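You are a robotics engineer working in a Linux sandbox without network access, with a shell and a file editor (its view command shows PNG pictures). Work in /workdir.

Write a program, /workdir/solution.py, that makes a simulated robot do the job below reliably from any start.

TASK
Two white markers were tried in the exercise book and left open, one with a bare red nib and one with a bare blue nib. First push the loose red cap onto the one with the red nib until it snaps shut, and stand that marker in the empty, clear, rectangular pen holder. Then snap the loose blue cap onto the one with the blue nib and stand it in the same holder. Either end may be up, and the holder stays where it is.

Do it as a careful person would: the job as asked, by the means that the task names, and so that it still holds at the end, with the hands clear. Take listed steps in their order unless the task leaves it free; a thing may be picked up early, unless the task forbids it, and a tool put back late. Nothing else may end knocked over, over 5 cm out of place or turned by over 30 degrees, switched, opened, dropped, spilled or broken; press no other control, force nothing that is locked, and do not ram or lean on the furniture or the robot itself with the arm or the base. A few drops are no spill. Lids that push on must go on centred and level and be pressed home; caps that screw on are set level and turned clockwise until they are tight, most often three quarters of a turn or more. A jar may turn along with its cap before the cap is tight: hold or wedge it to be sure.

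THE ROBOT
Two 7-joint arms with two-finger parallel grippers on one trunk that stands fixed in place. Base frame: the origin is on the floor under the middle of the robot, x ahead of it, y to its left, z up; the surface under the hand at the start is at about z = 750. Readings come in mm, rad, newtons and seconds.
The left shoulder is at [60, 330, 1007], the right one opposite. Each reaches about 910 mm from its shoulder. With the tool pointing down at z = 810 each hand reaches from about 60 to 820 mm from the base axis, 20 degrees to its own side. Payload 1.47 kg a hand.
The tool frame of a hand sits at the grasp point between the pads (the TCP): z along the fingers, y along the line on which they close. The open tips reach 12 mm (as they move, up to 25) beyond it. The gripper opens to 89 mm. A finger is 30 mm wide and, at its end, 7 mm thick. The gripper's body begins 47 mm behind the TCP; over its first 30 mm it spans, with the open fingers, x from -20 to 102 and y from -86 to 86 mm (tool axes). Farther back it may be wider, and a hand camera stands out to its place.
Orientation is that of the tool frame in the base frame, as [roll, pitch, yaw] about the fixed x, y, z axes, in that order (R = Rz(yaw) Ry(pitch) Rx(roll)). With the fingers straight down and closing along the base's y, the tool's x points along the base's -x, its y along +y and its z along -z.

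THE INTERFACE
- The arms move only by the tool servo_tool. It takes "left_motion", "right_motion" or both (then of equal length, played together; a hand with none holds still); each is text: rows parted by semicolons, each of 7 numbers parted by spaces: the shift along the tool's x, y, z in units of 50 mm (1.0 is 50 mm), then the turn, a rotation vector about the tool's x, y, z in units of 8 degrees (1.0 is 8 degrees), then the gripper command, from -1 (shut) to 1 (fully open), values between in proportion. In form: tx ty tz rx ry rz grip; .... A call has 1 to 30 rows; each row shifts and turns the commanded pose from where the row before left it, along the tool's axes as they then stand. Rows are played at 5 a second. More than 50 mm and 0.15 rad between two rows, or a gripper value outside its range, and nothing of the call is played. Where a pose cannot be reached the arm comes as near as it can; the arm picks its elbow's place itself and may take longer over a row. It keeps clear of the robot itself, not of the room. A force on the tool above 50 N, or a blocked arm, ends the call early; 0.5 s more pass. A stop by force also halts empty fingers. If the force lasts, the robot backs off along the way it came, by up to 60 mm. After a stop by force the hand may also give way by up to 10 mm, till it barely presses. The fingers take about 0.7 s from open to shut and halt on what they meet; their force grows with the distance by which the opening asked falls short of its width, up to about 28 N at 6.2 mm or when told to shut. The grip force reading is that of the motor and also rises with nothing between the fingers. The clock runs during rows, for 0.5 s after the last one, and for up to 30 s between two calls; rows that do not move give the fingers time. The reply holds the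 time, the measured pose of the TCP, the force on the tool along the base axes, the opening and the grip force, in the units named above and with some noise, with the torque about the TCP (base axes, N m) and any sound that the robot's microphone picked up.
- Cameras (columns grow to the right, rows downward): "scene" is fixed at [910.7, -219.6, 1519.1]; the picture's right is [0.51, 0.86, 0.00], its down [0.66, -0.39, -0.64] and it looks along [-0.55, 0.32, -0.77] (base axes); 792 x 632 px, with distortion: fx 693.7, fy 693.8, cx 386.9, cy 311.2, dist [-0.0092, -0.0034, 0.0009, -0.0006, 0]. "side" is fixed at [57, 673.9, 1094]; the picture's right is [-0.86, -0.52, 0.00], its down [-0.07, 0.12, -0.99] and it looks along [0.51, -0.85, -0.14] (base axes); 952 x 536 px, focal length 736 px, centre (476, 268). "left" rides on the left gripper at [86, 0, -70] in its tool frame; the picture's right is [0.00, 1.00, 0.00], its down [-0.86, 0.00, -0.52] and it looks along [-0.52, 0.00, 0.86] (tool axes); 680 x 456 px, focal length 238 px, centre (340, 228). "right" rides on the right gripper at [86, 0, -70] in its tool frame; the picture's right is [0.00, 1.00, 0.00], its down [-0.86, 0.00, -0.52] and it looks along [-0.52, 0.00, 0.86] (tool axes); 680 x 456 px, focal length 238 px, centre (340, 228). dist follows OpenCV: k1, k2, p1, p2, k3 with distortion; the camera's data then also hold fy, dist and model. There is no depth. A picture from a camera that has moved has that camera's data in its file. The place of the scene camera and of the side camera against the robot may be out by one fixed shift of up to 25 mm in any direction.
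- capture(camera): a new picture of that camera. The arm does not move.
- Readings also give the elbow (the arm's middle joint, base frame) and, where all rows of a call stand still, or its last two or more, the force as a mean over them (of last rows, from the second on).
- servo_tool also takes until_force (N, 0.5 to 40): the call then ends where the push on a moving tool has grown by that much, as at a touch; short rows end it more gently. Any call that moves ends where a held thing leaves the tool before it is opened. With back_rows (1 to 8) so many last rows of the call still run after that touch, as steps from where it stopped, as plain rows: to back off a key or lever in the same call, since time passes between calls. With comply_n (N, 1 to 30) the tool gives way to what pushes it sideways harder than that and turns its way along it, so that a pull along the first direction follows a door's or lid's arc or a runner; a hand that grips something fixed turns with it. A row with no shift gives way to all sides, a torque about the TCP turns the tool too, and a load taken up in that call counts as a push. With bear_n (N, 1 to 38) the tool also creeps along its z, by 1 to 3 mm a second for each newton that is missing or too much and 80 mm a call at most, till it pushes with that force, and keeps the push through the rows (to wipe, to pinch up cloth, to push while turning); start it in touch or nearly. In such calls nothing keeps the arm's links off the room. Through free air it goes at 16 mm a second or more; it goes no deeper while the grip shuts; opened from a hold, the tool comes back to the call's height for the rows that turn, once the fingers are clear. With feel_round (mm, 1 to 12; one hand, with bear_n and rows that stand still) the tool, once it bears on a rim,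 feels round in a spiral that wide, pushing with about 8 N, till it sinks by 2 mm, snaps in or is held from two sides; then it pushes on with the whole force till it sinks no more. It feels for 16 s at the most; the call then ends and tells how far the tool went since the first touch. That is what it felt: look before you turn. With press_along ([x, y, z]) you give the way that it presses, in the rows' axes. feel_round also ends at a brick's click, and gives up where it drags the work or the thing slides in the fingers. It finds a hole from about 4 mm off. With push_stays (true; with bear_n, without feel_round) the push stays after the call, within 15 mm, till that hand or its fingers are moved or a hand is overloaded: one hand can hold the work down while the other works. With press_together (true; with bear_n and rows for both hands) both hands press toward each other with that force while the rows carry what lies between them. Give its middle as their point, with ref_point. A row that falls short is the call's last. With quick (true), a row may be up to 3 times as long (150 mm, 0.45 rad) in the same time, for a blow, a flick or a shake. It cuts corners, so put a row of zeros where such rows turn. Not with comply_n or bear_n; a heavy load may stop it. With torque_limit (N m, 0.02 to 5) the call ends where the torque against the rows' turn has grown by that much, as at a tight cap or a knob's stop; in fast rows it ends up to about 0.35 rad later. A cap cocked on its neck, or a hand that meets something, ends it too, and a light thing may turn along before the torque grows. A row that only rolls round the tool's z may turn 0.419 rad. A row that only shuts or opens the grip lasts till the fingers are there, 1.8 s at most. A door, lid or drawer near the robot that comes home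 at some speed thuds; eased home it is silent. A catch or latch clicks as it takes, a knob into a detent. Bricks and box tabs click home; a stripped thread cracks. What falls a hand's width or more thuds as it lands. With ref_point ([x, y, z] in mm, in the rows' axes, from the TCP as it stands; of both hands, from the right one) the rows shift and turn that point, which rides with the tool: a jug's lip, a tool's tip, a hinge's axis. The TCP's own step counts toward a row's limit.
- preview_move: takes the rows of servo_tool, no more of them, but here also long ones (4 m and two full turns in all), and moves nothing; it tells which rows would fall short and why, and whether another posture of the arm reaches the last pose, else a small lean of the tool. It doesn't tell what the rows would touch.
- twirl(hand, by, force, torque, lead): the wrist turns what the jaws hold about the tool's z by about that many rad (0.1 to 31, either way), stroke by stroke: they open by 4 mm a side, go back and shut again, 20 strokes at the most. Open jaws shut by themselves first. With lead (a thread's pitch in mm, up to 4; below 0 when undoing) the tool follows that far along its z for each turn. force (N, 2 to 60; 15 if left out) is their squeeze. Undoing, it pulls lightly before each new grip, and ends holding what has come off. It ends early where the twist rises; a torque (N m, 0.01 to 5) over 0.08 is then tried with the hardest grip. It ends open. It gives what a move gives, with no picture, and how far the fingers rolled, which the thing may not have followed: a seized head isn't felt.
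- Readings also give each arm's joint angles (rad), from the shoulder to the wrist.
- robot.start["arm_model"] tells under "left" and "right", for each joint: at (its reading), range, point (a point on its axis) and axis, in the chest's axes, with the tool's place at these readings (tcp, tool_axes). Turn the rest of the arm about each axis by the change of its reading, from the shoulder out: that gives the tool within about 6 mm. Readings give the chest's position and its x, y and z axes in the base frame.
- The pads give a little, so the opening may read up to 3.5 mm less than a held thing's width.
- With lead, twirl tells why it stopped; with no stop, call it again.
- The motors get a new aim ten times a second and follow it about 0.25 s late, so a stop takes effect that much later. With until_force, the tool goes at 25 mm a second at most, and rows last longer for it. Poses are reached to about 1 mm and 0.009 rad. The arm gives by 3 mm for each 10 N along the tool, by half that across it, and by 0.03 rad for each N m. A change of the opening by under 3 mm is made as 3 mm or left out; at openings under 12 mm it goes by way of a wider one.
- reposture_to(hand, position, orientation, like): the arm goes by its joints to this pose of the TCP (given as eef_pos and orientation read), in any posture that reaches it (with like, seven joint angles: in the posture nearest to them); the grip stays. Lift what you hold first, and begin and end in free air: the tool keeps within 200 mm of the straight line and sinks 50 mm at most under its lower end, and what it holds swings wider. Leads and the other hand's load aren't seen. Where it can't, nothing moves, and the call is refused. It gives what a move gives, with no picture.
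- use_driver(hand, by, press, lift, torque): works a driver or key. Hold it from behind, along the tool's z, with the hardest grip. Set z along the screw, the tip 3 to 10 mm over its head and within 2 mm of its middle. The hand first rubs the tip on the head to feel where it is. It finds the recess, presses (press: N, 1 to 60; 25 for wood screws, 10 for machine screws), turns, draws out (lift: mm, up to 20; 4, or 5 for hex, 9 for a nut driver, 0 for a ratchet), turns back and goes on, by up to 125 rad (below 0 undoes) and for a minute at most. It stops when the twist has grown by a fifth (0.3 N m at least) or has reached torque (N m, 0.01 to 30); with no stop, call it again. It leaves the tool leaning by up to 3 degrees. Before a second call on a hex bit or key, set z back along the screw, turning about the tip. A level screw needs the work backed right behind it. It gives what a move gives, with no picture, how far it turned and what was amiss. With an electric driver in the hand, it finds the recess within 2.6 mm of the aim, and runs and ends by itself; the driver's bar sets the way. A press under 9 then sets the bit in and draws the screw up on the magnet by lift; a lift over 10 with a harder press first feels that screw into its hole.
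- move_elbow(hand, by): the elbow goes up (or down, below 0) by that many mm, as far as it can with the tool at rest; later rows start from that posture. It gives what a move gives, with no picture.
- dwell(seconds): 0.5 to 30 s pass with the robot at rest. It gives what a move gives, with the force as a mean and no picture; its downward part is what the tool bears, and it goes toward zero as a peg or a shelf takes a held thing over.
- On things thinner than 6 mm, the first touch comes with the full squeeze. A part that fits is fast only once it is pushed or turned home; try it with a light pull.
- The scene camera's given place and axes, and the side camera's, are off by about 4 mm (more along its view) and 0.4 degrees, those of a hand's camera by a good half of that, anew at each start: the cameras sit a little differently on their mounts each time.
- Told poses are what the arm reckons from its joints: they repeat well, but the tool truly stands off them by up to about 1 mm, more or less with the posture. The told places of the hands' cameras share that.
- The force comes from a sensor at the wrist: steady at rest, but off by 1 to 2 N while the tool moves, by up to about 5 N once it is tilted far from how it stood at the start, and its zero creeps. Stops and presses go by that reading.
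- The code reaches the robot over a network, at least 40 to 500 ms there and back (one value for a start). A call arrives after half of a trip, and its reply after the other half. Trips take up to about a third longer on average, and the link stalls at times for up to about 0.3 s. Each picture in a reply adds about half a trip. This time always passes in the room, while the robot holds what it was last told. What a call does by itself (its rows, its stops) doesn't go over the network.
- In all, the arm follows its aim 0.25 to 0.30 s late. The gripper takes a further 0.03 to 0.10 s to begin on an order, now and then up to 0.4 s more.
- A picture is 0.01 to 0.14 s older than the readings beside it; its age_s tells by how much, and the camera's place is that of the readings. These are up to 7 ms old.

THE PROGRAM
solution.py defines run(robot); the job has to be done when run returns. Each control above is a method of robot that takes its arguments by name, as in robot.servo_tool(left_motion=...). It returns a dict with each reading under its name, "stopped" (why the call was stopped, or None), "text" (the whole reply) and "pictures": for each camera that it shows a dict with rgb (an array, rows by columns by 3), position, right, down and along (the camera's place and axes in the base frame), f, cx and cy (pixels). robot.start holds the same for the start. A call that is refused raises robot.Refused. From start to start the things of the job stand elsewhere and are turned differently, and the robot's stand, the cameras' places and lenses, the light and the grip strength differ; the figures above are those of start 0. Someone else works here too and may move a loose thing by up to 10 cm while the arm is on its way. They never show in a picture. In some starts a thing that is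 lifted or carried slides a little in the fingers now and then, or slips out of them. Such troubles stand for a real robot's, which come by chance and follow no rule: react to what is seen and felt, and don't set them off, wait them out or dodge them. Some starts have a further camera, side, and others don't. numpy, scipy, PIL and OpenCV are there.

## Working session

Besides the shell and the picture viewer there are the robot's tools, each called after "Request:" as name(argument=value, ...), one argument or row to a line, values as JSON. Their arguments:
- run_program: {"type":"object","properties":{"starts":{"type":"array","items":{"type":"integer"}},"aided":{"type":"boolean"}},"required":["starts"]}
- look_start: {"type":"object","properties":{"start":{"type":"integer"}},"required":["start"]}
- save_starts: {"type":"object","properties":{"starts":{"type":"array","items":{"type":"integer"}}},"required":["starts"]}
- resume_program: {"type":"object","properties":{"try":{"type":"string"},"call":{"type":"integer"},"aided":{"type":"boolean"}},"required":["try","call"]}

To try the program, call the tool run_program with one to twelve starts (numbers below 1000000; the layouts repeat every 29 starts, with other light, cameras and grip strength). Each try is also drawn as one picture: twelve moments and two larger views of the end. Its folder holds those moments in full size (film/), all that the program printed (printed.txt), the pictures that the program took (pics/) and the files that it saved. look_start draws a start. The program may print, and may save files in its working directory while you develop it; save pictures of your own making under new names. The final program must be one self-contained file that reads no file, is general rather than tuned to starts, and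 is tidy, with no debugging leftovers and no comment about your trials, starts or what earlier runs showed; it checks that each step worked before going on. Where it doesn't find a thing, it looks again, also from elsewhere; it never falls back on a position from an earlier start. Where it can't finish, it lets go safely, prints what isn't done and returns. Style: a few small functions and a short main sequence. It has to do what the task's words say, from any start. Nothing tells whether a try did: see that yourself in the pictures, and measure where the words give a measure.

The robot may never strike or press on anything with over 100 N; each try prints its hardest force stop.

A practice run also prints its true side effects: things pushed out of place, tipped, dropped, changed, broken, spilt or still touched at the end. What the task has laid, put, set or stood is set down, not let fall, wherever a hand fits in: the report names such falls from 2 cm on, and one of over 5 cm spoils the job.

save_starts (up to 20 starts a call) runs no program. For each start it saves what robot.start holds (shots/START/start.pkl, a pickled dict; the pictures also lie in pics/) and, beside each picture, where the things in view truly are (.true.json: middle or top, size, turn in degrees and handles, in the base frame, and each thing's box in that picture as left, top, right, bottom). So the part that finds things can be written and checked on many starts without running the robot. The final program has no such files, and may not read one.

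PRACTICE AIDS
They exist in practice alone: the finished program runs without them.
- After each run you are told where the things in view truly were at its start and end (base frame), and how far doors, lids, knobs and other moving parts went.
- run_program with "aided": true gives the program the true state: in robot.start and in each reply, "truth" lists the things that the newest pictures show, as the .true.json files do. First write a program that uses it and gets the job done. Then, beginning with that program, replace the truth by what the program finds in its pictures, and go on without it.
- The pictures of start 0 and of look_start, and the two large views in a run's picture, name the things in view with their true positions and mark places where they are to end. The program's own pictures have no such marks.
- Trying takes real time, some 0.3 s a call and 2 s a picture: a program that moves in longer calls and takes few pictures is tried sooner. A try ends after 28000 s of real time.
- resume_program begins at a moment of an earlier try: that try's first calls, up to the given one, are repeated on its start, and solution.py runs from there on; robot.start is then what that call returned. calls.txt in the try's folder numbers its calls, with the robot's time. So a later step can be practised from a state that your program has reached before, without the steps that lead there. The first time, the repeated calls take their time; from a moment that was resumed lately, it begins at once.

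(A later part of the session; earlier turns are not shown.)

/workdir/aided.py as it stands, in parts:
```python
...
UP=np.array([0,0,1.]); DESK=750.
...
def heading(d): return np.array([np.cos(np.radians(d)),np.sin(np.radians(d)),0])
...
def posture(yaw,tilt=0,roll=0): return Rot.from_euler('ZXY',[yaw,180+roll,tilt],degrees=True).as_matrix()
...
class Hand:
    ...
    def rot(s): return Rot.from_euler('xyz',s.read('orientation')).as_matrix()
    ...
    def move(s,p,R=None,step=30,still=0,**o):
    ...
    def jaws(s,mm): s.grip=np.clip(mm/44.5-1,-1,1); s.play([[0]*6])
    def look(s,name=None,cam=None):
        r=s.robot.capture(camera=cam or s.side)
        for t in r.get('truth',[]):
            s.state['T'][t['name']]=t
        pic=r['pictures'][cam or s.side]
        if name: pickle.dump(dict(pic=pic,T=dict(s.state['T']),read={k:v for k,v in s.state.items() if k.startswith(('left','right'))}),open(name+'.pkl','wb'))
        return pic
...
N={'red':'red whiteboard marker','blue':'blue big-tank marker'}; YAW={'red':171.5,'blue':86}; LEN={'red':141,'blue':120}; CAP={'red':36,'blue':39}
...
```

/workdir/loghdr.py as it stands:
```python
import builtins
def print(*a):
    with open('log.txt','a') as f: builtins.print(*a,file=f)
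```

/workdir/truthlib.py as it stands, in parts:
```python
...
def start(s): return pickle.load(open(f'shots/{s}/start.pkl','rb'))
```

Request:
run_program(
  starts=[1,2,3,4,5,6,7,13,16,17,18,19],
  aided=true,
)

```text
start 1: the program ran to its end; ended at 162 s after 156 calls; force stops 0; side effects: none; picture: runs/010_start1/film.png
truly, at the start (base frame, mm): red whiteboard marker middle [520.0, -141.0, 758.0], turned 117.0 degrees; pen holder middle [568.0, 103.0, 801.0], turned 9.0 degrees; blue big-tank marker middle [433.0, -70.0, 759.0], turned 86.0 degrees; blue big-tank marker cap middle [430.0, 169.0, 769.0], turned -90.0 degrees; red whiteboard marker cap middle [550.0, 200.0, 768.0], turned -90.0 degrees
truly, at the end (base frame, mm): red whiteboard marker middle [596.0, 119.0, 824.0], turned -180.0 degrees; pen holder middle [568.0, 103.0, 801.0], turned 9.0 degrees; blue big-tank marker middle [549.0, 100.0, 813.0], turned -180.0 degrees; red whiteboard marker cap middle [596.0, 131.0, 886.0], turned -167.0 degrees; blue big-tank marker cap middle [549.0, 100.0, 866.0], turned -120.0 degrees; exercise book's left page middle [739.0, 99.0, 754.0], its own corners [[627.0, 154.0, 753.0], [644.0, 17.0, 752.0], [852.0, 44.0, 752.0], [835.0, 180.0, 756.0]], 100% lying open; exercise book cover middle [740.0, 97.0, 752.0], turned to 0.0 degrees (shut 180.0, open 0.0); scale tare key middle [673.0, 335.0, 766.0], slid to -0.0 (shut 0.0, open 2.0); exercise book's right page middle [757.0, -40.0, 754.0], its own corners [[644.0, 15.0, 752.0], [661.0, -121.0, 754.0], [870.0, -95.0, 753.0], [852.0, 42.0, 752.0]], 100% lying open; exercise book middle [757.0, -41.0, 752.0], turned -83.0 degrees; charging pad middle [650.0, -485.0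, 754.0], turned -90.0 degrees; desk scale middle [756.0, 379.0, 759.0], turned -98.0 degrees; charging pad lead middle [750.0, -529.0, 752.0]
truly, parts that move: controller back button slides from 0 (shut) to 2 (open) mm: -0 at the start, -0 to -0 on the way, -0 at the end; exercise book cover turns from 180 (shut) to 0 (open) degrees: 0 at the start, 0 to 0 on the way, 0 at the end; scale tare key slides from 0 (shut) to 2 (open) mm: -0 at the start, -0 to -0 on the way, -0 at the end; scale power key slides from 0 (shut) to 2 (open) mm: -0 at the start, -0 to -0 on the way, -0 at the end; thumb stick turns from 0 (shut) to 20 (open) degrees: 0 at the start, 0 to 0 on the way, 0 at the end; controller pairing button slides from 0 (shut) to 2 (open) mm: -0 at the start, -0 to -0 on the way, -0 at the end

start 2: the program ran to its end; ended at 193 s after 157 calls; force stops 0; side effects: none; picture: runs/010_start2/film.png
truly, at the start (base frame, mm): red whiteboard marker middle [570.0, -241.0, 758.0], turned 117.0 degrees; pen holder middle [503.0, -11.0, 801.0], turned -123.0 degrees; blue big-tank marker middle [483.0, -170.0, 759.0], turned 86.0 degrees; blue big-tank marker cap middle [480.0, 69.0, 769.0], turned -90.0 degrees; red whiteboard marker cap middle [600.0, 100.0, 768.0], turned -90.0 degrees
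truly, at the end (base frame, mm): red whiteboard marker middle [498.0, -41.0, 824.0], turned 179.0 degrees; pen holder middle [503.0, -11.0, 801.0], turned -123.0 degrees; blue big-tank marker middle [515.0, 7.0, 813.0], turned 179.0 degrees; blue big-tank marker cap middle [515.0, 8.0, 866.0], turned 180.0 degrees; red whiteboard marker cap middle [502.0, -54.0, 886.0], turned -122.0 degrees; exercise book's left page middle [789.0, -1.0, 754.0], its own corners [[677.0, 54.0, 753.0], [694.0, -83.0, 752.0], [902.0, -56.0, 752.0], [885.0, 80.0, 756.0]], 100% lying open; exercise book cover middle [790.0, -3.0, 752.0], turned to 0.0 degrees (shut 180.0, open 0.0); scale tare key middle [723.0, 235.0, 766.0], slid to -0.0 (shut 0.0, open 2.0); right desk drawer middle [579.0, -270.0, 652.0], slid to 0.0 (shut 0.0, open 320.0); exercise book's right page middle [807.0, -140.0, 754.0], its own corners [[694.0, -85.0, 752.0], [711.0, -221.0, 754.0], [920.0, -195.0, 753.0], [902.0, -58.0, 752.0]], 100% lying open; exercise book middle [807.0, -141.0, 752.0], turned -83.0 degrees; charging pad middle [700.0, -585.0, 754.0], turned -90.0 degrees; desk scale middle [806.0, 279.0, 759.0], turned -98.0 degrees
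truly, parts that move: right desk drawer slides from 0 (shut) to 320 (open) mm: 0 at the start, 0 to 0 on the way, 0 at the end; exercise book cover turns from 180 (shut) to 0 (open) degrees: 0 at the start, 0 to 0 on the way, 0 at the end; scale tare key slides from 0 (shut) to 2 (open) mm: -0 at the start, -0 to -0 on the way, -0 at the end; scale power key slides from 0 (shut) to 2 (open) mm: -0 at the start, -0 to -0 on the way, -0 at the end; left desk drawer slides from 0 (shut) to 320 (open) mm: 0 at the start, 0 to 0 on the way, 0 at the end; controller back button slides from 0 (shut) to 2 (open) mm: -0 at the start, -0 to -0 on the way, -0 at the end

start 3: the program ran to its end; ended at 133 s after 114 calls; force stops 0; side effects: pen holder tipped; pen holder was pushed out of place; blue board marker is still touched; picture: runs/010_start3/film.png
truly, at the start (base frame, mm): red whiteboard marker middle [620.0, -191.0, 758.0], turned 117.0 degrees; pen holder middle [657.0, 85.0, 801.0], turned 90.0 degrees; blue big-tank marker middle [533.0, -120.0, 759.0], turned 86.0 degrees; blue big-tank marker cap middle [530.0, 119.0, 769.0], turned -90.0 degrees
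truly, at the end (base frame, mm): red whiteboard marker middle [77.0, 183.0, 54.0], turned -108.0 degrees; pen holder middle [588.0, 85.0, 778.0], turned 89.0 degrees; blue big-tank marker middle [520.0, -201.0, 950.0], turned -90.0 degrees; blue big-tank marker cap middle [528.0, 117.0, 769.0], turned -85.0 degrees; exercise book's left page middle [839.0, 49.0, 754.0], its own corners [[727.0, 104.0, 753.0], [744.0, -33.0, 752.0], [952.0, -6.0, 752.0], [935.0, 130.0, 756.0]], 100% lying open; exercise book cover middle [840.0, 47.0, 752.0], turned to 0.0 degrees (shut 180.0, open 0.0); exercise book middle [857.0, -91.0, 752.0], turned -83.0 degrees; exercise book's right page middle [857.0, -90.0, 754.0], its own corners [[744.0, -35.0, 752.0], [761.0, -171.0, 754.0], [970.0, -145.0, 753.0], [952.0, -8.0, 752.0]], 100% lying open; desk scale middle [856.0, 329.0, 759.0], turned -98.0 degrees; charging pad middle [750.0, -535.0, 754.0], turned -90.0 degrees
truly, parts that move: right desk drawer slides from 0 (shut) to 320 (open) mm: 0 at the start, 0 to 0 on the way, 0 at the end; exercise book cover turns from 180 (shut) to 0 (open) degrees: 0 at the start, 0 to 0 on the way, 0 at the end; scale tare key slides from 0 (shut) to 2 (open) mm: -0 at the start, -0 to -0 on the way, -0 at the end; scale power key slides from 0 (shut) to 2 (open) mm: -0 at the start, -0 to -0 on the way, -0 at the end; controller back button slides from 0 (shut) to 2 (open) mm: -0 at the start, -0 to -0 on the way, -0 at the end; controller pairing button slides from 0 (shut) to 2 (open) mm: -0 at the start, -0 to -0 on the way, -0 at the end; thumb stick turns from 0 (shut) to 20 (open) degrees: 0 at the start, 0 to 0 on the way, 0 at the end

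start 4: the program ran to its end; ended at 167 s after 151 calls; force stops 0; side effects: none; picture: runs/010_start4/film.png
truly, at the start (base frame, mm): red whiteboard marker middle [570.0, -241.0, 758.0], turned 117.0 degrees; pen holder middle [548.0, -2.0, 801.0], turned -107.0 degrees; blue big-tank marker middle [483.0, -170.0, 759.0], turned 86.0 degrees; blue big-tank marker cap middle [480.0, 69.0, 769.0], turned -90.0 degrees; red whiteboard marker cap middle [600.0, 100.0, 768.0], turned -90.0 degrees
truly, at the end (base frame, mm): red whiteboard marker middle [551.0, -31.0, 823.0], turned -179.0 degrees; pen holder middle [548.0, -2.0, 801.0], turned -107.0 degrees; blue big-tank marker middle [555.0, 17.0, 813.0], turned 180.0 degrees; blue big-tank marker cap middle [553.0, 17.0, 866.0], turned 150.0 degrees; red whiteboard marker cap middle [559.0, -44.0, 885.0], turned -136.0 degrees; exercise book's left page middle [789.0, -1.0, 754.0], its own corners [[677.0, 54.0, 753.0], [694.0, -83.0, 752.0], [902.0, -56.0, 752.0], [885.0, 80.0, 756.0]], 100% lying open; exercise book cover middle [790.0, -3.0, 752.0], turned to 0.0 degrees (shut 180.0, open 0.0); right desk drawer middle [579.0, -270.0, 652.0], slid to 0.0 (shut 0.0, open 320.0); exercise book's right page middle [807.0, -140.0, 754.0], its own corners [[694.0, -85.0, 752.0], [711.0, -221.0, 754.0], [920.0, -195.0, 753.0], [902.0, -58.0, 752.0]], 100% lying open; exercise book middle [807.0, -141.0, 752.0], turned -83.0 degrees; desk scale middle [806.0, 279.0, 759.0], turned -98.0 degrees; charging pad middle [700.0, -585.0, 754.0], turned -90.0 degrees
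truly, parts that move: right desk drawer slides from 0 (shut) to 320 (open) mm: 0 at the start, 0 to 0 on the way, 0 at the end; exercise book cover turns from 180 (shut) to 0 (open) degrees: 0 at the start, 0 to 0 on the way, 0 at the end; scale tare key slides from 0 (shut) to 2 (open) mm: -0 at the start, -0 to -0 on the way, -0 at the end; scale power key slides from 0 (shut) to 2 (open) mm: -0 at the start, -0 to -0 on the way, -0 at the end; left desk drawer slides from 0 (shut) to 320 (open) mm: 0 at the start, 0 to 0 on the way, 0 at the end

start 5: the program ran to its end; ended at 165 s after 144 calls; force stops 0; side effects: none; picture: runs/010_start5/film.png
truly, at the start (base frame, mm): red whiteboard marker middle [570.0, -241.0, 758.0], turned 117.0 degrees; pen holder middle [611.0, 17.0, 801.0], turned -6.0 degrees; blue big-tank marker middle [483.0, -170.0, 759.0], turned 86.0 degrees; blue big-tank marker cap middle [480.0, 69.0, 769.0], turned -90.0 degrees; red whiteboard marker cap middle [600.0, 100.0, 768.0], turned -90.0 degrees
truly, at the end (base frame, mm): red whiteboard marker middle [641.0, 26.0, 824.0], turned 178.0 degrees; pen holder middle [611.0, 17.0, 801.0], turned -6.0 degrees; blue big-tank marker middle [592.0, 20.0, 813.0], turned -179.0 degrees; blue big-tank marker cap middle [593.0, 19.0, 866.0], turned -120.0 degrees; red whiteboard marker cap middle [649.0, 35.0, 886.0], turned 178.0 degrees; exercise book's left page middle [789.0, -1.0, 754.0], its own corners [[677.0, 54.0, 753.0], [694.0, -83.0, 752.0], [902.0, -56.0, 752.0], [885.0, 80.0, 756.0]], 100% lying open; exercise book cover middle [790.0, -3.0, 752.0], turned to 0.0 degrees (shut 180.0, open 0.0); scale tare key middle [723.0, 235.0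, 766.0], slid to -0.0 (shut 0.0, open 2.0); exercise book's right page middle [807.0, -140.0, 754.0], its own corners [[694.0, -85.0, 752.0], [711.0, -221.0, 754.0], [920.0, -195.0, 753.0], [902.0, -58.0, 752.0]], 100% lying open; exercise book middle [807.0, -141.0, 752.0], turned -83.0 degrees; desk scale middle [806.0, 279.0, 759.0], turned -98.0 degrees; scale power key middle [738.0, 346.0, 766.0], slid to -0.0 (shut 0.0, open 2.0); charging pad middle [700.0, -585.0, 754.0], turned -90.0 degrees
truly, parts that move: right desk drawer slides from 0 (shut) to 320 (open) mm: 0 at the start, 0 to 0 on the way, 0 at the end; exercise book cover turns from 180 (shut) to 0 (open) degrees: 0 at the start, 0 to 0 on the way, 0 at the end; scale tare key slides from 0 (shut) to 2 (open) mm: -0 at the start, -0 to -0 on the way, -0 at the end; scale power key slides from 0 (shut) to 2 (open) mm: -0 at the start, -0 to -0 on the way, -0 at the end; left desk drawer slides from 0 (shut) to 320 (open) mm: 0 at the start, 0 to 0 on the way, 0 at the end

start 6: the program ran to its end; ended at 209 s after 165 calls; force stops 0; side effects: none; picture: runs/010_start6/film.png
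truly, at the start (base frame, mm): red whiteboard marker middle [520.0, -191.0, 758.0], turned 117.0 degrees; pen holder middle [525.0, -70.0, 801.0], turned 126.0 degrees; blue big-tank marker middle [433.0, -120.0, 759.0], turned 86.0 degrees; blue big-tank marker cap middle [430.0, 119.0, 769.0], turned -90.0 degrees; red whiteboard marker cap middle [550.0, 150.0, 768.0], turned -90.0 degrees; scale tare key middle [673.0, 285.0, 766.0], slid to -0.0 (shut 0.0, open 2.0)
truly, at the end (base frame, mm): red whiteboard marker middle [497.0, -30.0, 824.0], turned 179.0 degrees; pen holder middle [525.0, -46.0, 801.0], turned 127.0 degrees; blue big-tank marker middle [540.0, -62.0, 813.0], turned 180.0 degrees; blue big-tank marker cap middle [540.0, -62.0, 866.0], turned -120.0 degrees; red whiteboard marker cap middle [486.0, -33.0, 886.0], turned -127.0 degrees; exercise book's right page middle [757.0, -90.0, 754.0], its own corners [[644.0, -35.0, 752.0], [661.0, -171.0, 754.0], [870.0, -145.0, 753.0], [852.0, -8.0, 752.0]], 100% lying open; exercise book middle [757.0, -91.0, 752.0], turned -83.0 degrees; exercise book's left page middle [739.0, 49.0, 754.0], its own corners [[627.0, 104.0, 753.0], [644.0, -33.0, 752.0], [852.0, -6.0, 752.0], [835.0, 130.0, 756.0]], 100% lying open; exercise book cover middle [740.0, 47.0, 752.0], turned to 0.0 degrees (shut 180.0, open 0.0); charging pad middle [650.0, -535.0, 754.0], turned -90.0 degrees; red permanent marker cap middle [878.0, -109.0, 759.0], turned -76.0 degrees; red permanent marker middle [884.0, -165.0, 758.0], turned -76.0 degrees; scale tare key middle [673.0, 285.0, 766.0], slid to -0.0 (shut 0.0, open 2.0); controller back button middle [878.0, -287.0, 786.0], slid to -0.0 (shut 0.0, open 2.0); controller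 pairing button middle [890.0, -272.0, 786.0], slid to -0.0 (shut 0.0, open 2.0)
truly, parts that move: scale tare key slides from 0 (shut) to 2 (open) mm: -0 at the start, -0 to -0 on the way, -0 at the end; exercise book cover turns from 180 (shut) to 0 (open) degrees: 0 at the start, 0 to 0 on the way, 0 at the end; controller pairing button slides from 0 (shut) to 2 (open) mm: -0 at the start, -0 to -0 on the way, -0 at the end; thumb stick turns from 0 (shut) to 20 (open) degrees: 0 at the start, 0 to 0 on the way, 0 at the end; scale power key slides from 0 (shut) to 2 (open) mm: -0 at the start, -0 to -0 on the way, -0 at the end; controller back button slides from 0 (shut) to 2 (open) mm: -0 at the start, -0 to -0 on the way, -0 at the end

start 7: the program ran to its end; ended at 181 s after 148 calls; force stops 0; side effects: none; picture: runs/010_start7/film.png
truly, at the start (base frame, mm): red whiteboard marker middle [620.0, -191.0, 758.0], turned 117.0 degrees; pen holder middle [511.0, 5.0, 801.0], turned -178.0 degrees; blue big-tank marker middle [533.0, -120.0, 759.0], turned 86.0 degrees; blue big-tank marker cap middle [530.0, 119.0, 769.0], turned -90.0 degrees; red whiteboard marker cap middle [650.0, 150.0, 768.0], turned -90.0 degrees
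truly, at the end (base frame, mm): red whiteboard marker middle [483.0, -8.0, 824.0], turned 179.0 degrees; pen holder middle [511.0, 5.0, 801.0], turned -178.0 degrees; blue big-tank marker middle [538.0, -4.0, 814.0], turned -180.0 degrees; blue big-tank marker cap middle [543.0, -12.0, 865.0], turned -121.0 degrees; red whiteboard marker cap middle [476.0, -19.0, 886.0], turned -120.0 degrees; exercise book's left page middle [839.0, 49.0, 754.0], its own corners [[727.0, 104.0, 753.0], [744.0, -33.0, 752.0], [952.0, -6.0, 752.0], [935.0, 130.0, 756.0]], 100% lying open; exercise book cover middle [840.0, 47.0, 752.0], turned to 0.0 degrees (shut 180.0, open 0.0); right desk drawer middle [629.0, -220.0, 652.0], slid to 0.0 (shut 0.0, open 320.0); exercise book's right page middle [857.0, -90.0, 754.0], its own corners [[744.0, -35.0, 752.0], [761.0, -171.0, 754.0], [970.0, -145.0, 753.0], [952.0, -8.0, 752.0]], 100% lying open; exercise book middle [857.0, -91.0, 752.0], turned -83.0 degrees; charging pad middle [750.0, -535.0, 754.0], turned -90.0 degrees
truly, parts that move: right desk drawer slides from 0 (shut) to 320 (open) mm: 0 at the start, 0 to 0 on the way, 0 at the end; exercise book cover turns from 180 (shut) to 0 (open) degrees: 0 at the start, 0 to 0 on the way, 0 at the end; scale tare key slides from 0 (shut) to 2 (open) mm: -0 at the start, -0 to -0 on the way, -0 at the end; scale power key slides from 0 (shut) to 2 (open) mm: -0 at the start, -0 to -0 on the way, -0 at the end; left desk drawer slides from 0 (shut) to 320 (open) mm: 0 at the start, 0 to 0 on the way, 0 at the end; controller back button slides from 0 (shut) to 2 (open) mm: -0 at the start, -0 to -0 on the way, -0 at the end; controller pairing button slides from 0 (shut) to 2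 (open) mm: -0 at the start, -0 to -0 on the way, -0 at the end

start 13: the program ran to its end; ended at 179 s after 148 calls; force stops 0; side effects: none; picture: runs/010_start13/film.png
truly, at the start (base frame, mm): red whiteboard marker middle [620.0, -191.0, 758.0], turned 117.0 degrees; pen holder middle [458.0, 61.0, 801.0], turned 137.0 degrees; blue big-tank marker middle [533.0, -120.0, 759.0], turned 86.0 degrees; blue big-tank marker cap middle [530.0, 119.0, 769.0], turned -90.0 degrees; red whiteboard marker cap middle [650.0, 150.0, 768.0], turned -90.0 degrees
truly, at the end (base frame, mm): red whiteboard marker middle [429.0, 72.0, 824.0], turned 179.0 degrees; pen holder middle [458.0, 61.0, 801.0], turned 137.0 degrees; blue big-tank marker middle [471.0, 37.0, 814.0], turned 179.0 degrees; blue big-tank marker cap middle [470.0, 27.0, 865.0], turned -121.0 degrees; red whiteboard marker cap middle [417.0, 68.0, 886.0], turned -122.0 degrees; charging pad middle [750.0, -535.0, 754.0], turned -90.0 degrees; scale tare key middle [773.0, 285.0, 766.0], slid to -0.0 (shut 0.0, open 2.0)
truly, parts that move: right desk drawer slides from 0 (shut) to 320 (open) mm: 0 at the start, 0 to 0 on the way, 0 at the end; exercise book cover turns from 180 (shut) to 0 (open) degrees: 0 at the start, 0 to 0 on the way, 0 at the end; scale tare key slides from 0 (shut) to 2 (open) mm: -0 at the start, -0 to -0 on the way, -0 at the end; scale power key slides from 0 (shut) to 2 (open) mm: -0 at the start, -0 to -0 on the way, -0 at the end; thumb stick turns from 0 (shut) to 20 (open) degrees: 0 at the start, 0 to 0 on the way, 0 at the end

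start 16: the program ran to its end; ended at 227 s after 166 calls; force stops 0; side effects: none; picture: runs/010_start16/film.png
truly, at the start (base frame, mm): red whiteboard marker middle [570.0, -191.0, 758.0], turned 117.0 degrees; pen holder middle [564.0, -83.0, 801.0], turned 32.0 degrees; blue big-tank marker middle [483.0, -120.0, 759.0], turned 86.0 degrees; blue big-tank marker cap middle [480.0, 119.0, 769.0], turned -90.0 degrees; red whiteboard marker cap middle [600.0, 150.0, 768.0], turned -90.0 degrees
truly, at the end (base frame, mm): red whiteboard marker middle [591.0, -59.0, 823.0], turned 177.0 degrees; pen holder middle [570.0, -75.0, 801.0], turned 29.0 degrees; blue big-tank marker middle [553.0, -83.0, 813.0], turned -179.0 degrees; red whiteboard marker cap middle [591.0, -59.0, 887.0], turned -132.0 degrees; blue big-tank marker cap middle [553.0, -84.0, 866.0], turned -120.0 degrees; exercise book's right page middle [807.0, -90.0, 754.0], its own corners [[694.0, -35.0, 752.0], [711.0, -171.0, 754.0], [920.0, -145.0, 753.0], [902.0, -8.0, 752.0]], 100% lying open; exercise book middle [807.0, -91.0, 752.0], turned -83.0 degrees; right desk drawer middle [579.0, -220.0, 652.0], slid to 0.0 (shut 0.0, open 320.0); exercise book's left page middle [789.0, 49.0, 754.0], its own corners [[677.0, 104.0, 753.0], [694.0, -33.0, 752.0], [902.0, -6.0, 752.0], [885.0, 130.0, 756.0]], 100% lying open; exercise book cover middle [790.0, 47.0, 752.0], turned to 0.0 degrees (shut 180.0, open 0.0); charging pad middle [700.0, -535.0, 754.0], turned -90.0 degrees; red permanent marker cap middle [928.0, -109.0, 759.0], turned -76.0 degrees
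truly, parts that move: right desk drawer slides from 0 (shut) to 320 (open) mm: 0 at the start, 0 to 0 on the way, 0 at the end; exercise book cover turns from 180 (shut) to 0 (open) degrees: 0 at the start, 0 to 0 on the way, 0 at the end; scale tare key slides from 0 (shut) to 2 (open) mm: -0 at the start, -0 to -0 on the way, -0 at the end; scale power key slides from 0 (shut) to 2 (open) mm: -0 at the start, -0 to -0 on the way, -0 at the end; thumb stick turns from 0 (shut) to 20 (open) degrees: 0 at the start, 0 to 0 on the way, 0 at the end

start 17: the program ran to its end; ended at 250 s after 161 calls; force stops 0; side effects: none; picture: runs/010_start17/film.png
truly, at the start (base frame, mm): red whiteboard marker middle [520.0, -191.0, 758.0], turned 117.0 degrees; pen holder middle [352.0, -3.0, 801.0], turned -80.0 degrees; blue big-tank marker middle [433.0, -120.0, 759.0], turned 86.0 degrees; blue big-tank marker cap middle [430.0, 119.0, 769.0], turned -90.0 degrees; red whiteboard marker cap middle [550.0, 150.0, 768.0], turned -90.0 degrees
truly, at the end (base frame, mm): red whiteboard marker middle [369.0, -28.0, 824.0], turned 179.0 degrees; pen holder middle [352.0, -3.0, 801.0], turned -80.0 degrees; blue big-tank marker middle [349.0, 16.0, 813.0], turned -180.0 degrees; blue big-tank marker cap middle [349.0, 15.0, 866.0], turned -121.0 degrees; red whiteboard marker cap middle [380.0, -34.0, 886.0], turned -127.0 degrees; charging pad middle [650.0, -535.0, 754.0], turned -90.0 degrees; exercise book's right page middle [757.0, -90.0, 754.0], its own corners [[644.0, -34.0, 752.0], [661.0, -171.0, 754.0], [870.0, -145.0, 753.0], [852.0, -8.0, 752.0]], 100% lying open; exercise book middle [757.0, -91.0, 752.0], turned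 -83.0 degrees; exercise book's left page middle [739.0, 49.0, 754.0], its own corners [[627.0, 104.0, 753.0], [644.0, -33.0, 752.0], [852.0, -6.0, 752.0], [835.0, 130.0, 756.0]], 100% lying open; exercise book cover middle [740.0, 47.0, 752.0], turned to 0.0 degrees (shut 180.0, open 0.0)
truly, parts that move: exercise book cover turns from 180 (shut) to 0 (open) degrees: 0 at the start, 0 to 0 on the way, 0 at the end; thumb stick turns from 0 (shut) to 20 (open) degrees: 0 at the start, 0 to 0 on the way, 0 at the end; scale tare key slides from 0 (shut) to 2 (open) mm: -0 at the start, -0 to -0 on the way, -0 at the end; scale power key slides from 0 (shut) to 2 (open) mm: -0 at the start, -0 to -0 on the way, -0 at the end

start 18: the program ran to its end; ended at 207 s after 156 calls; force stops 0; side effects: none; picture: runs/010_start18/film.png
truly, at the start (base frame, mm): red whiteboard marker middle [620.0, -191.0, 758.0], turned 117.0 degrees; pen holder middle [672.0, 238.0, 801.0], turned -102.0 degrees; blue big-tank marker middle [533.0, -120.0, 759.0], turned 86.0 degrees; blue big-tank marker cap middle [530.0, 119.0, 769.0], turned -90.0 degrees
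truly, at the end (base frame, mm): red whiteboard marker middle [678.0, 208.0, 824.0], turned -179.0 degrees; pen holder middle [672.0, 238.0, 801.0], turned -102.0 degrees; blue big-tank marker middle [678.0, 257.0, 813.0], turned 180.0 degrees; blue big-tank marker cap middle [678.0, 257.0, 866.0], turned -120.0 degrees; red whiteboard marker cap middle [687.0, 198.0, 886.0], turned 15.0 degrees; scale tare key middle [773.0, 285.0, 766.0], slid to -0.0 (shut 0.0, open 2.0); scale power key middle [788.0, 396.0, 766.0], slid to -0.0 (shut 0.0, open 2.0); desk scale middle [856.0, 329.0, 759.0], turned -98.0 degrees; exercise book's left page middle [839.0, 49.0, 754.0], its own corners [[727.0, 104.0, 753.0], [744.0, -33.0, 752.0], [952.0, -6.0, 752.0], [935.0, 130.0, 756.0]], 100% lying open; exercise book cover middle [840.0, 47.0, 752.0], turned to 0.0 degrees (shut 180.0, open 0.0); charging pad middle [750.0, -535.0, 754.0], turned -90.0 degrees; exercise book middle [857.0, -91.0, 752.0], turned -83.0 degrees; exercise book's right page middle [857.0, -90.0, 754.0], its own corners [[744.0, -35.0, 752.0], [761.0, -171.0, 754.0], [970.0, -145.0, 753.0], [952.0, -8.0, 752.0]], 100% lying open
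truly, parts that move: right desk drawer slides from 0 (shut) to 320 (open) mm: 0 at the start, 0 to 0 on the way, 0 at the end; exercise book cover turns from 180 (shut) to 0 (open) degrees: 0 at the start, 0 to 0 on the way, 0 at the end; scale tare key slides from 0 (shut) to 2 (open) mm: -0 at the start, -0 to -0 on the way, -0 at the end; scale power key slides from 0 (shut) to 2 (open) mm: -0 at the start, -0 to -0 on the way, -0 at the end; thumb stick turns from 0 (shut) to 20 (open) degrees: 0 at the start, 0 to 0 on the way, 0 at the end

start 19: the program ran to its end; ended at 44 s after 38 calls; force stops 0; side effects: red board marker/cap on the floor; red board marker is still touched; picture: runs/010_start19/film.png
truly, at the start (base frame, mm): red whiteboard marker middle [620.0, -191.0, 758.0], turned 117.0 degrees; pen holder middle [682.0, -80.0, 801.0], turned 11.0 degrees; blue big-tank marker middle [533.0, -120.0, 759.0], turned 86.0 degrees; blue big-tank marker cap middle [530.0, 119.0, 769.0], turned -90.0 degrees; red whiteboard marker cap middle [650.0, 150.0, 768.0], turned -90.0 degrees
truly, at the end (base frame, mm): red whiteboard marker middle [519.0, -19.0, 928.0], turned -90.0 degrees; pen holder middle [682.0, -80.0, 801.0], turned 11.0 degrees; blue big-tank marker middle [533.0, -120.0, 759.0], turned 86.0 degrees; blue big-tank marker cap middle [530.0, 119.0, 769.0], turned -90.0 degrees; exercise book's left page middle [839.0, 49.0, 754.0], its own corners [[727.0, 104.0, 753.0], [744.0, -33.0, 752.0], [952.0, -6.0, 752.0], [935.0, 130.0, 756.0]], 100% lying open; exercise book cover middle [840.0, 47.0, 752.0], turned to 0.0 degrees (shut 180.0, open 0.0); exercise book's right page middle [857.0, -90.0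, 754.0], its own corners [[744.0, -34.0, 752.0], [761.0, -171.0, 754.0], [970.0, -145.0, 753.0], [952.0, -8.0, 752.0]], 100% lying open; exercise book middle [857.0, -91.0, 752.0], turned -83.0 degrees; scale tare key middle [773.0, 285.0, 766.0], slid to -0.0 (shut 0.0, open 2.0)
truly, parts that move: right desk drawer slides from 0 (shut) to 320 (open) mm: 0 at the start, 0 to 0 on the way, 0 at the end; exercise book cover turns from 180 (shut) to 0 (open) degrees: 0 at the start, 0 to 0 on the way, 0 at the end; scale tare key slides from 0 (shut) to 2 (open) mm: -0 at the start, -0 to -0 on the way, -0 at the end; scale power key slides from 0 (shut) to 2 (open) mm: -0 at the start, -0 to -0 on the way, -0 at the end; thumb stick turns from 0 (shut) to 20 (open) degrees: 0 at the start, 0 to 0 on the way, 0 at the end
```

```bash
cd /workdir; for s in 1 2 3 4 5 6 7 13 16 17 18 19; do echo "== $s: $(grep -E 'SNAP|grip' runs/010_start$s/log.txt | sed 's/SNAP//; s/snap//; s/grip//' | tr -s ' \n' ' ')"; grep -E 'MOVED|STOP|short|holder pen|pen  holder|thud' runs/010_start$s/log.txt | cut -c1-220; done; echo; tail -12 runs/010_start19/log.txt | cut -c1-250;  grep -v '!' runs/010_start3/log.txt | cut -c1-100|tail -22
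```

```text
== 1:  15.6 28.0 14.8 28.0 red 19.1 17.7 27.1 18.5 28.0 blue 22.1 
  short left [ 519.   -20.7 1024.5] [ 519.5  -20.5 1031.1] [ 1.4  0.5 -1.   1.4  0.4  1.5  2. ]
== 2:  15.7 27.6 14.4 27.6 red 12.9 17.6 27.6 18.4 27.4 blue 25.7 
== 3:  15.5 27.1 14.4 27.1 red 23.2 17.8 26.7 
  short left [ 657.   85. 1050.] [ 615.4   56.3 1037.9] [ 0.5  1.  -0.6  0.4  0.7  2.   0.8]
  short left [ 663.4  105.9 1026.7] [ 615.    56.6 1037.8] [ 0.5  1.  -0.6  0.4  0.7  2.   0.8]
  short left [663.4 105.9 928.7] [645.3  90.1 963.9] [ 0.4  1.1 -0.3  0.3  0.4  2.   0.5]
  ! left 99.3 [631.3 106.6 946.8] None ['heard: thud, thud'] 33.7
  ! left 100.8 [ 631.3  106.8 1037.5] None ['heard: thud'] 33.7
    stood pen  holder [587.0, 86.0, 778.0] 90.0 90
  short left [517.8 117.3 792.5] [522.2 115.8 812.6] [ 0.7  0.3 -0.2  2.3 -0.3  0.4 -2.1]
STOP stopped in row 1 (left hand): the held thing left the tool; the commanded pose is now the measured one
    after stop pen  holder [588.0, 85.0, 778.0] 89.0 90
== 4:  15.5 26.9 14.5 26.6 red 21.2 17.6 26.8 19.5 26.3 blue 13.0 
== 5:  15.7 27.7 14.4 28.1 red 13.1 17.6 28.0 18.4 27.5 blue 12.7 
== 6:  15.6 28.1 14.4 28.4 red 24.3 17.6 28.2 18.4 27.6 blue 13.7 
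    meet pen  holder [525.0, -49.0, 801.0] 127.0 0
    released pen  holder [525.0, -46.0, 801.0] 127.0 0
== 7:  15.6 28.3 14.3 28.2 red 13.5 17.7 27.6 18.5 27.5 blue 16.3 
== 13:  15.6 27.3 14.4 28.1 red 16.4 17.6 28.0 18.4 27.5 blue 16.4 
== 16:  15.6 28.1 14.3 28.0 red 26.0 17.7 27.7 18.4 27.8 blue 24.4 
    pushed pen  holder [564.0, -84.0, 801.0] 33.0 1
    released pen  holder [564.0, -83.0, 801.0] 33.0 0
    meet pen  holder [570.0, -75.0, 801.0] 29.0 0
== 17:  15.6 27.8 14.4 28.4 red 21.4 17.7 27.9 18.4 28.1 blue 21.4 
== 18:  15.6 27.8 15.2 27.8 red 16.9 17.6 28.0 18.5 27.9 blue 22.1 
== 19:  15.6 27.6 14.4 27.9 
  ! left 43.4 [ 518.9  -19.1 1064.9] stopped in row 6 (left hand): the held thing left the tool; the commanded pose is now the measured one ['heard: thud, thud', 'stopped in row 6 (left hand): the held thing left the too
STOP stopped in row 6 (left hand): the held thing left the tool; the commanded pose is now the measured one

red marker grasp [12.  0.  0.  0.]
  grip 15.6 27.6
    hover cap red  marker [521.0, -202.0, 939.0] -90.0 6
red cap grasp [15. 30.  0.]
  grip 14.4 27.9
  ! left 43.4 [ 518.9  -19.1 1064.9] stopped in row 6 (left hand): the held thing left the tool; the commanded pose is now the measured one ['heard: thud, thud', 'stopped in row 6 (left hand): the held thing left the tool; the commanded pose is now t
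STOP stopped in row 6 (left hand): the held thing left the tool; the commanded pose is now the measured one
    after stop red  marker [519.0, -19.0, 928.0] -90.0 6
    after stop red  er cap [650.0, 151.0, 928.0] -90.0 0
    released red  marker [519.0, -19.0, 928.0] -90.0 1
    released red  er cap [520.0, -20.0, 991.0] -100.0 1
  short left [ 657.   85. 1050.] [ 615.4   56.3 1037.9] [ 0.5  1.  -0.6  0.4  0.7  2.   0.8]
    over holder red  marker [610.0, 54.0, 956.0] -153.0 1
    over holder red  er cap [610.0, 53.0, 1019.0] -163.0 1
  short left [ 663.4  105.9 1026.7] [ 615.    56.6 1037.8] [ 0.5  1.  -0.6  0.4  0.7  2.   0.8]
  short left [663.4 105.9 928.7] [645.3  90.1 963.9] [ 0.4  1.1 -0.3  0.3  0.4  2.   0.5]
  foot at [642.8  92.3 789.7] [-0.3  0.3 -0.2]
  leaned [ 0.1 -0.1  0.5]
    stood red  marker [77.0, 183.0, 54.0] -108.0 90
    stood pen  holder [587.0, 86.0, 778.0] 90.0 90
    stood blue er cap [524.0, 119.0, 769.0] -85.0 0
    hover marker red  marker [77.0, 184.0, 54.0] -108.0 90
blue marker grasp [12.  0.  0.  0.]
    low marker red  marker [77.0, 183.0, 54.0] -108.0 90
  grip 17.8 26.7
    hover cap blue marker [520.0, -201.0, 950.0] -90.0 1
blue cap grasp [  10.8 -165.   -15. ]
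  short left [517.8 117.3 792.5] [522.2 115.8 812.6] [ 0.7  0.3 -0.2  2.3 -0.3  0.4 -2.1]
STOP stopped in row 1 (left hand): the held thing left the tool; the commanded pose is now the measu
    after stop pen  holder [588.0, 85.0, 778.0] 89.0 90
    after stop blue er cap [528.0, 117.0, 769.0] -85.0 0
```

```bash
cd /workdir; for s in 1 2 3 4 6 16 17 18; do echo "== $s"; grep -E '^  push|drift' runs/010_start$s/log.txt | sed -E 's/push( [0-9]+:-?[0-9]( |$))*/push /' | awk '{ if ($1=="push") {printf "push"; for(i=NF-9;i<=NF;i++) if(i>1) printf " %s",$i; print ""} else print}'; done; for s in 6 16; do grep -E 'grasp|holder \[' runs/010_start$s/log.txt; done
```

```text
== 1
  in hand drift: nib [-0.7 -0.2 -0.2] mouth [0.  0.6 0.5]
push 27:5 26:5 27:6 27:8 27:10 27:12 27:13 27:15 27:16 28:17
  in hand drift: nib [-0.1  0.1 -1.7] mouth [-0.1  0.3 -0.1]
push 28:12 28:14 28:15 29:16 28:17 29:18 29:20 29:21 29:22 30:22
== 2
  in hand drift: nib [ 0.1 -0.3 -1.6] mouth [ 0.2 -0.4 -0.1]
push 25:0 26:2 26:4 26:5 26:6 26:8 26:9 26:10 26:12 27:13
  in hand drift: nib [-0.8 -0.8 -0.2] mouth [ 0.3  1.3 -0.3]
push 26:18 26:19 26:19 26:20 26:21 26:22 26:24 26:24 26:25 28:26
== 3
  in hand drift: nib [ 0.5  0.  -0.7] mouth [-1.1 -0.4  0.2]
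push 24:16 24:18 25:19 25:19 25:20 25:21 26:22 27:22 27:23 30:22
== 4
  in hand drift: nib [-0.1  0.1  0.1] mouth [-0.1 -0.8  0.3]
push 24:10 24:11 24:12 24:13 24:14 24:15 24:16 24:18 24:20 25:21
  in hand drift: nib [-0.3  0.3 -0.3] mouth [ 0.3  1.  -0.2]
push 26:-0 26:1 26:3 26:5 26:6 26:7 26:9 26:11 26:12 27:13
== 6
  in hand drift: nib [-1.   0.8  0.1] mouth [ 0.4  0.4 -0.6]
push 25:22 25:22 25:22 25:22 26:22 25:22 25:22 26:23 26:24 28:24
  in hand drift: nib [-0.4 -0.4 -0.8] mouth [ 1.4  0.8 -0.2]
push 26:0 26:2 26:4 26:6 26:7 26:9 26:10 26:12 26:13 27:14
== 16
  in hand drift: nib [ 1.2 -0.5 -1.4] mouth [-0.7 -0.8 -0.6]
push 25:17 25:18 25:20 25:20 25:22 26:22 26:23 26:24 27:25 28:26
  in hand drift: nib [-1.4  0.6 -0.2] mouth [ 1.  -0.3 -0.3]
push 26:15 26:16 26:18 26:19 26:20 27:21 27:22 27:23 26:24 27:24
== 17
  in hand drift: nib [ 0.   1.1 -1.1] mouth [ 0.7  0.1 -0.3]
push 25:12 25:14 25:15 25:16 25:17 25:18 25:19 25:20 26:21 27:21
  in hand drift: nib [0.5 1.  0.6] mouth [ 0.5  0.4 -2. ]
push 24:12 24:14 24:14 24:15 24:17 24:18 24:18 24:19 24:21 25:21
== 18
  in hand drift: nib [-0.6  0.5  0.6] mouth [ 0.   0.7 -0.3]
push 23:4 23:5 23:7 23:9 23:10 23:12 23:13 24:15 24:16 24:17
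  in hand drift: nib [-1.4  1.1 -0.2] mouth [ 0.7  0.4 -0.3]
push 26:12 26:14 26:15 26:16 26:17 27:19 27:20 26:21 26:22 28:22
red marker grasp [  9.  20. -20.   0.]
red cap grasp [15. 30.  0.]
    meet pen  holder [525.0, -49.0, 801.0] 127.0 0
    released pen  holder [525.0, -46.0, 801.0] 127.0 0
blue marker grasp [12.  0.  0.  0.]
blue cap grasp [15. 30.  0.]
red marker grasp [ 10.5  10.  -10.    0. ]
red cap grasp [15. 30.  0.]
    pushed pen  holder [564.0, -84.0, 801.0] 33.0 1
    released pen  holder [564.0, -83.0, 801.0] 33.0 0
blue marker grasp [  9.  20. -20.   0.]
blue cap grasp [15. 30.  0.]
    meet pen  holder [570.0, -75.0, 801.0] 29.0 0
```

View /workdir/runs/010_start6/film.png

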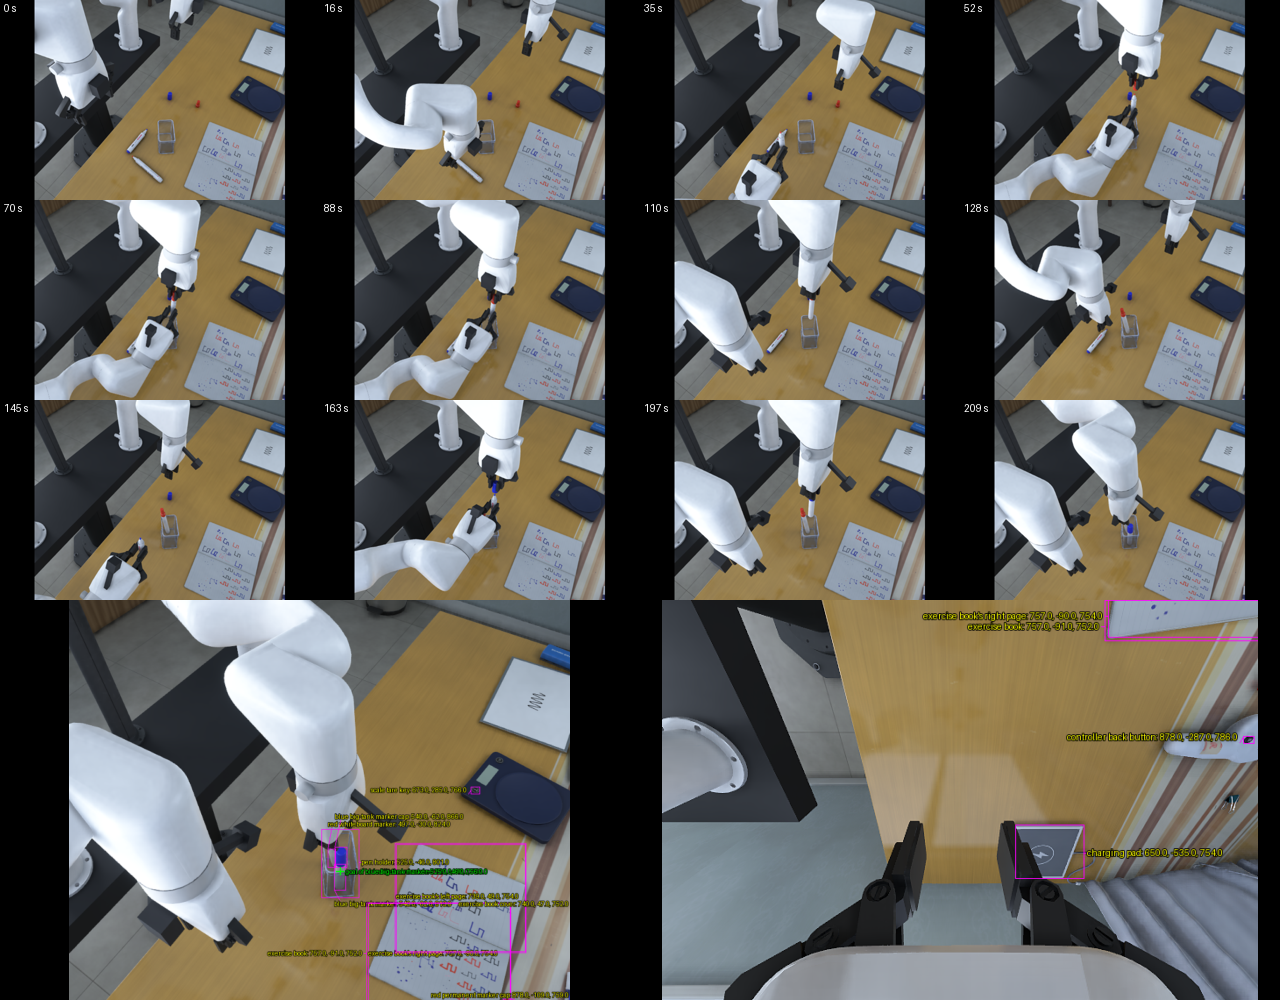

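```bash
cd /workdir; sed '/^def run/,$d' aided.py > aidlib.py; cat > exp.py <<'E'
def run(robot):
    st=dict(robot.start); st['T']={t['name']:t for t in st['truth']}; T=st['T']
    L,R=Hand(robot,st,'left'),Hand(robot,st,'right')
    R.move([560,-170,1000],posture(180)); L.move([560,170,1000],posture(-175)); R.look(); L.look()
    rng=np.random.default_rng(int(abs(robot.start['left_eef_pos'][1])*10))
    h=[35,150,250][int(rng.integers(3))]
    h={(483,-70):35,(433,-70):150,(483,-170):250,(483,-120):150,(533,-120):35,(433,-120):150}[tuple(int(v) for v in T[N['blue']]['centre'][:2])]
    def drop(H,name,d):
        p=H.pos; H.move(p+UP*h); H.look(); p0=np.array(T[name]['centre'])
        v=H.rot.T@d*20/50
        rows=[[*v,0,0,0,-1]]*2+[[*v,0,0,0,0]]*2+[[0]*6+[0]]*8
        robot.servo_tool(**{H.side+'_motion':';'.join(' '.join(map(str,r)) for r in rows)}); H.grip=0
        st.update(robot.dwell(seconds=4)); T.pop(name)
        H.move([p[0],p[1]+d[1]*60,1000],posture(0)); H.look(name.replace(' ','_')); H.look(cam='scene')
        t=T.get(name); print(h,name,'from',p0+d*50,'->',None if t is None else (np.array(t['centre'])-p0-d*50)[:2],t and t['centre'][2],t and t['tilt'])
    for c in N:
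        q=np.array(T[N[c]+' cap']['centre']); L.move([q[0],q[1],930],posture(60)); L.jaws(32); L.move([q[0],q[1],792]); L.jaws(0); drop(L,N[c]+' cap',heading(90))
    L.move([450,300,1000])
    for c in N:
        m=np.array(T[N[c]]['centre']); R.move([m[0],m[1],900],posture(YAW[c])); R.jaws(32); R.move([m[0],m[1],777]); R.jaws(0); drop(R,N[c],heading(-90))
E
cat loghdr.py aidlib.py exp.py > solution.py
```

```text
(no output)
```

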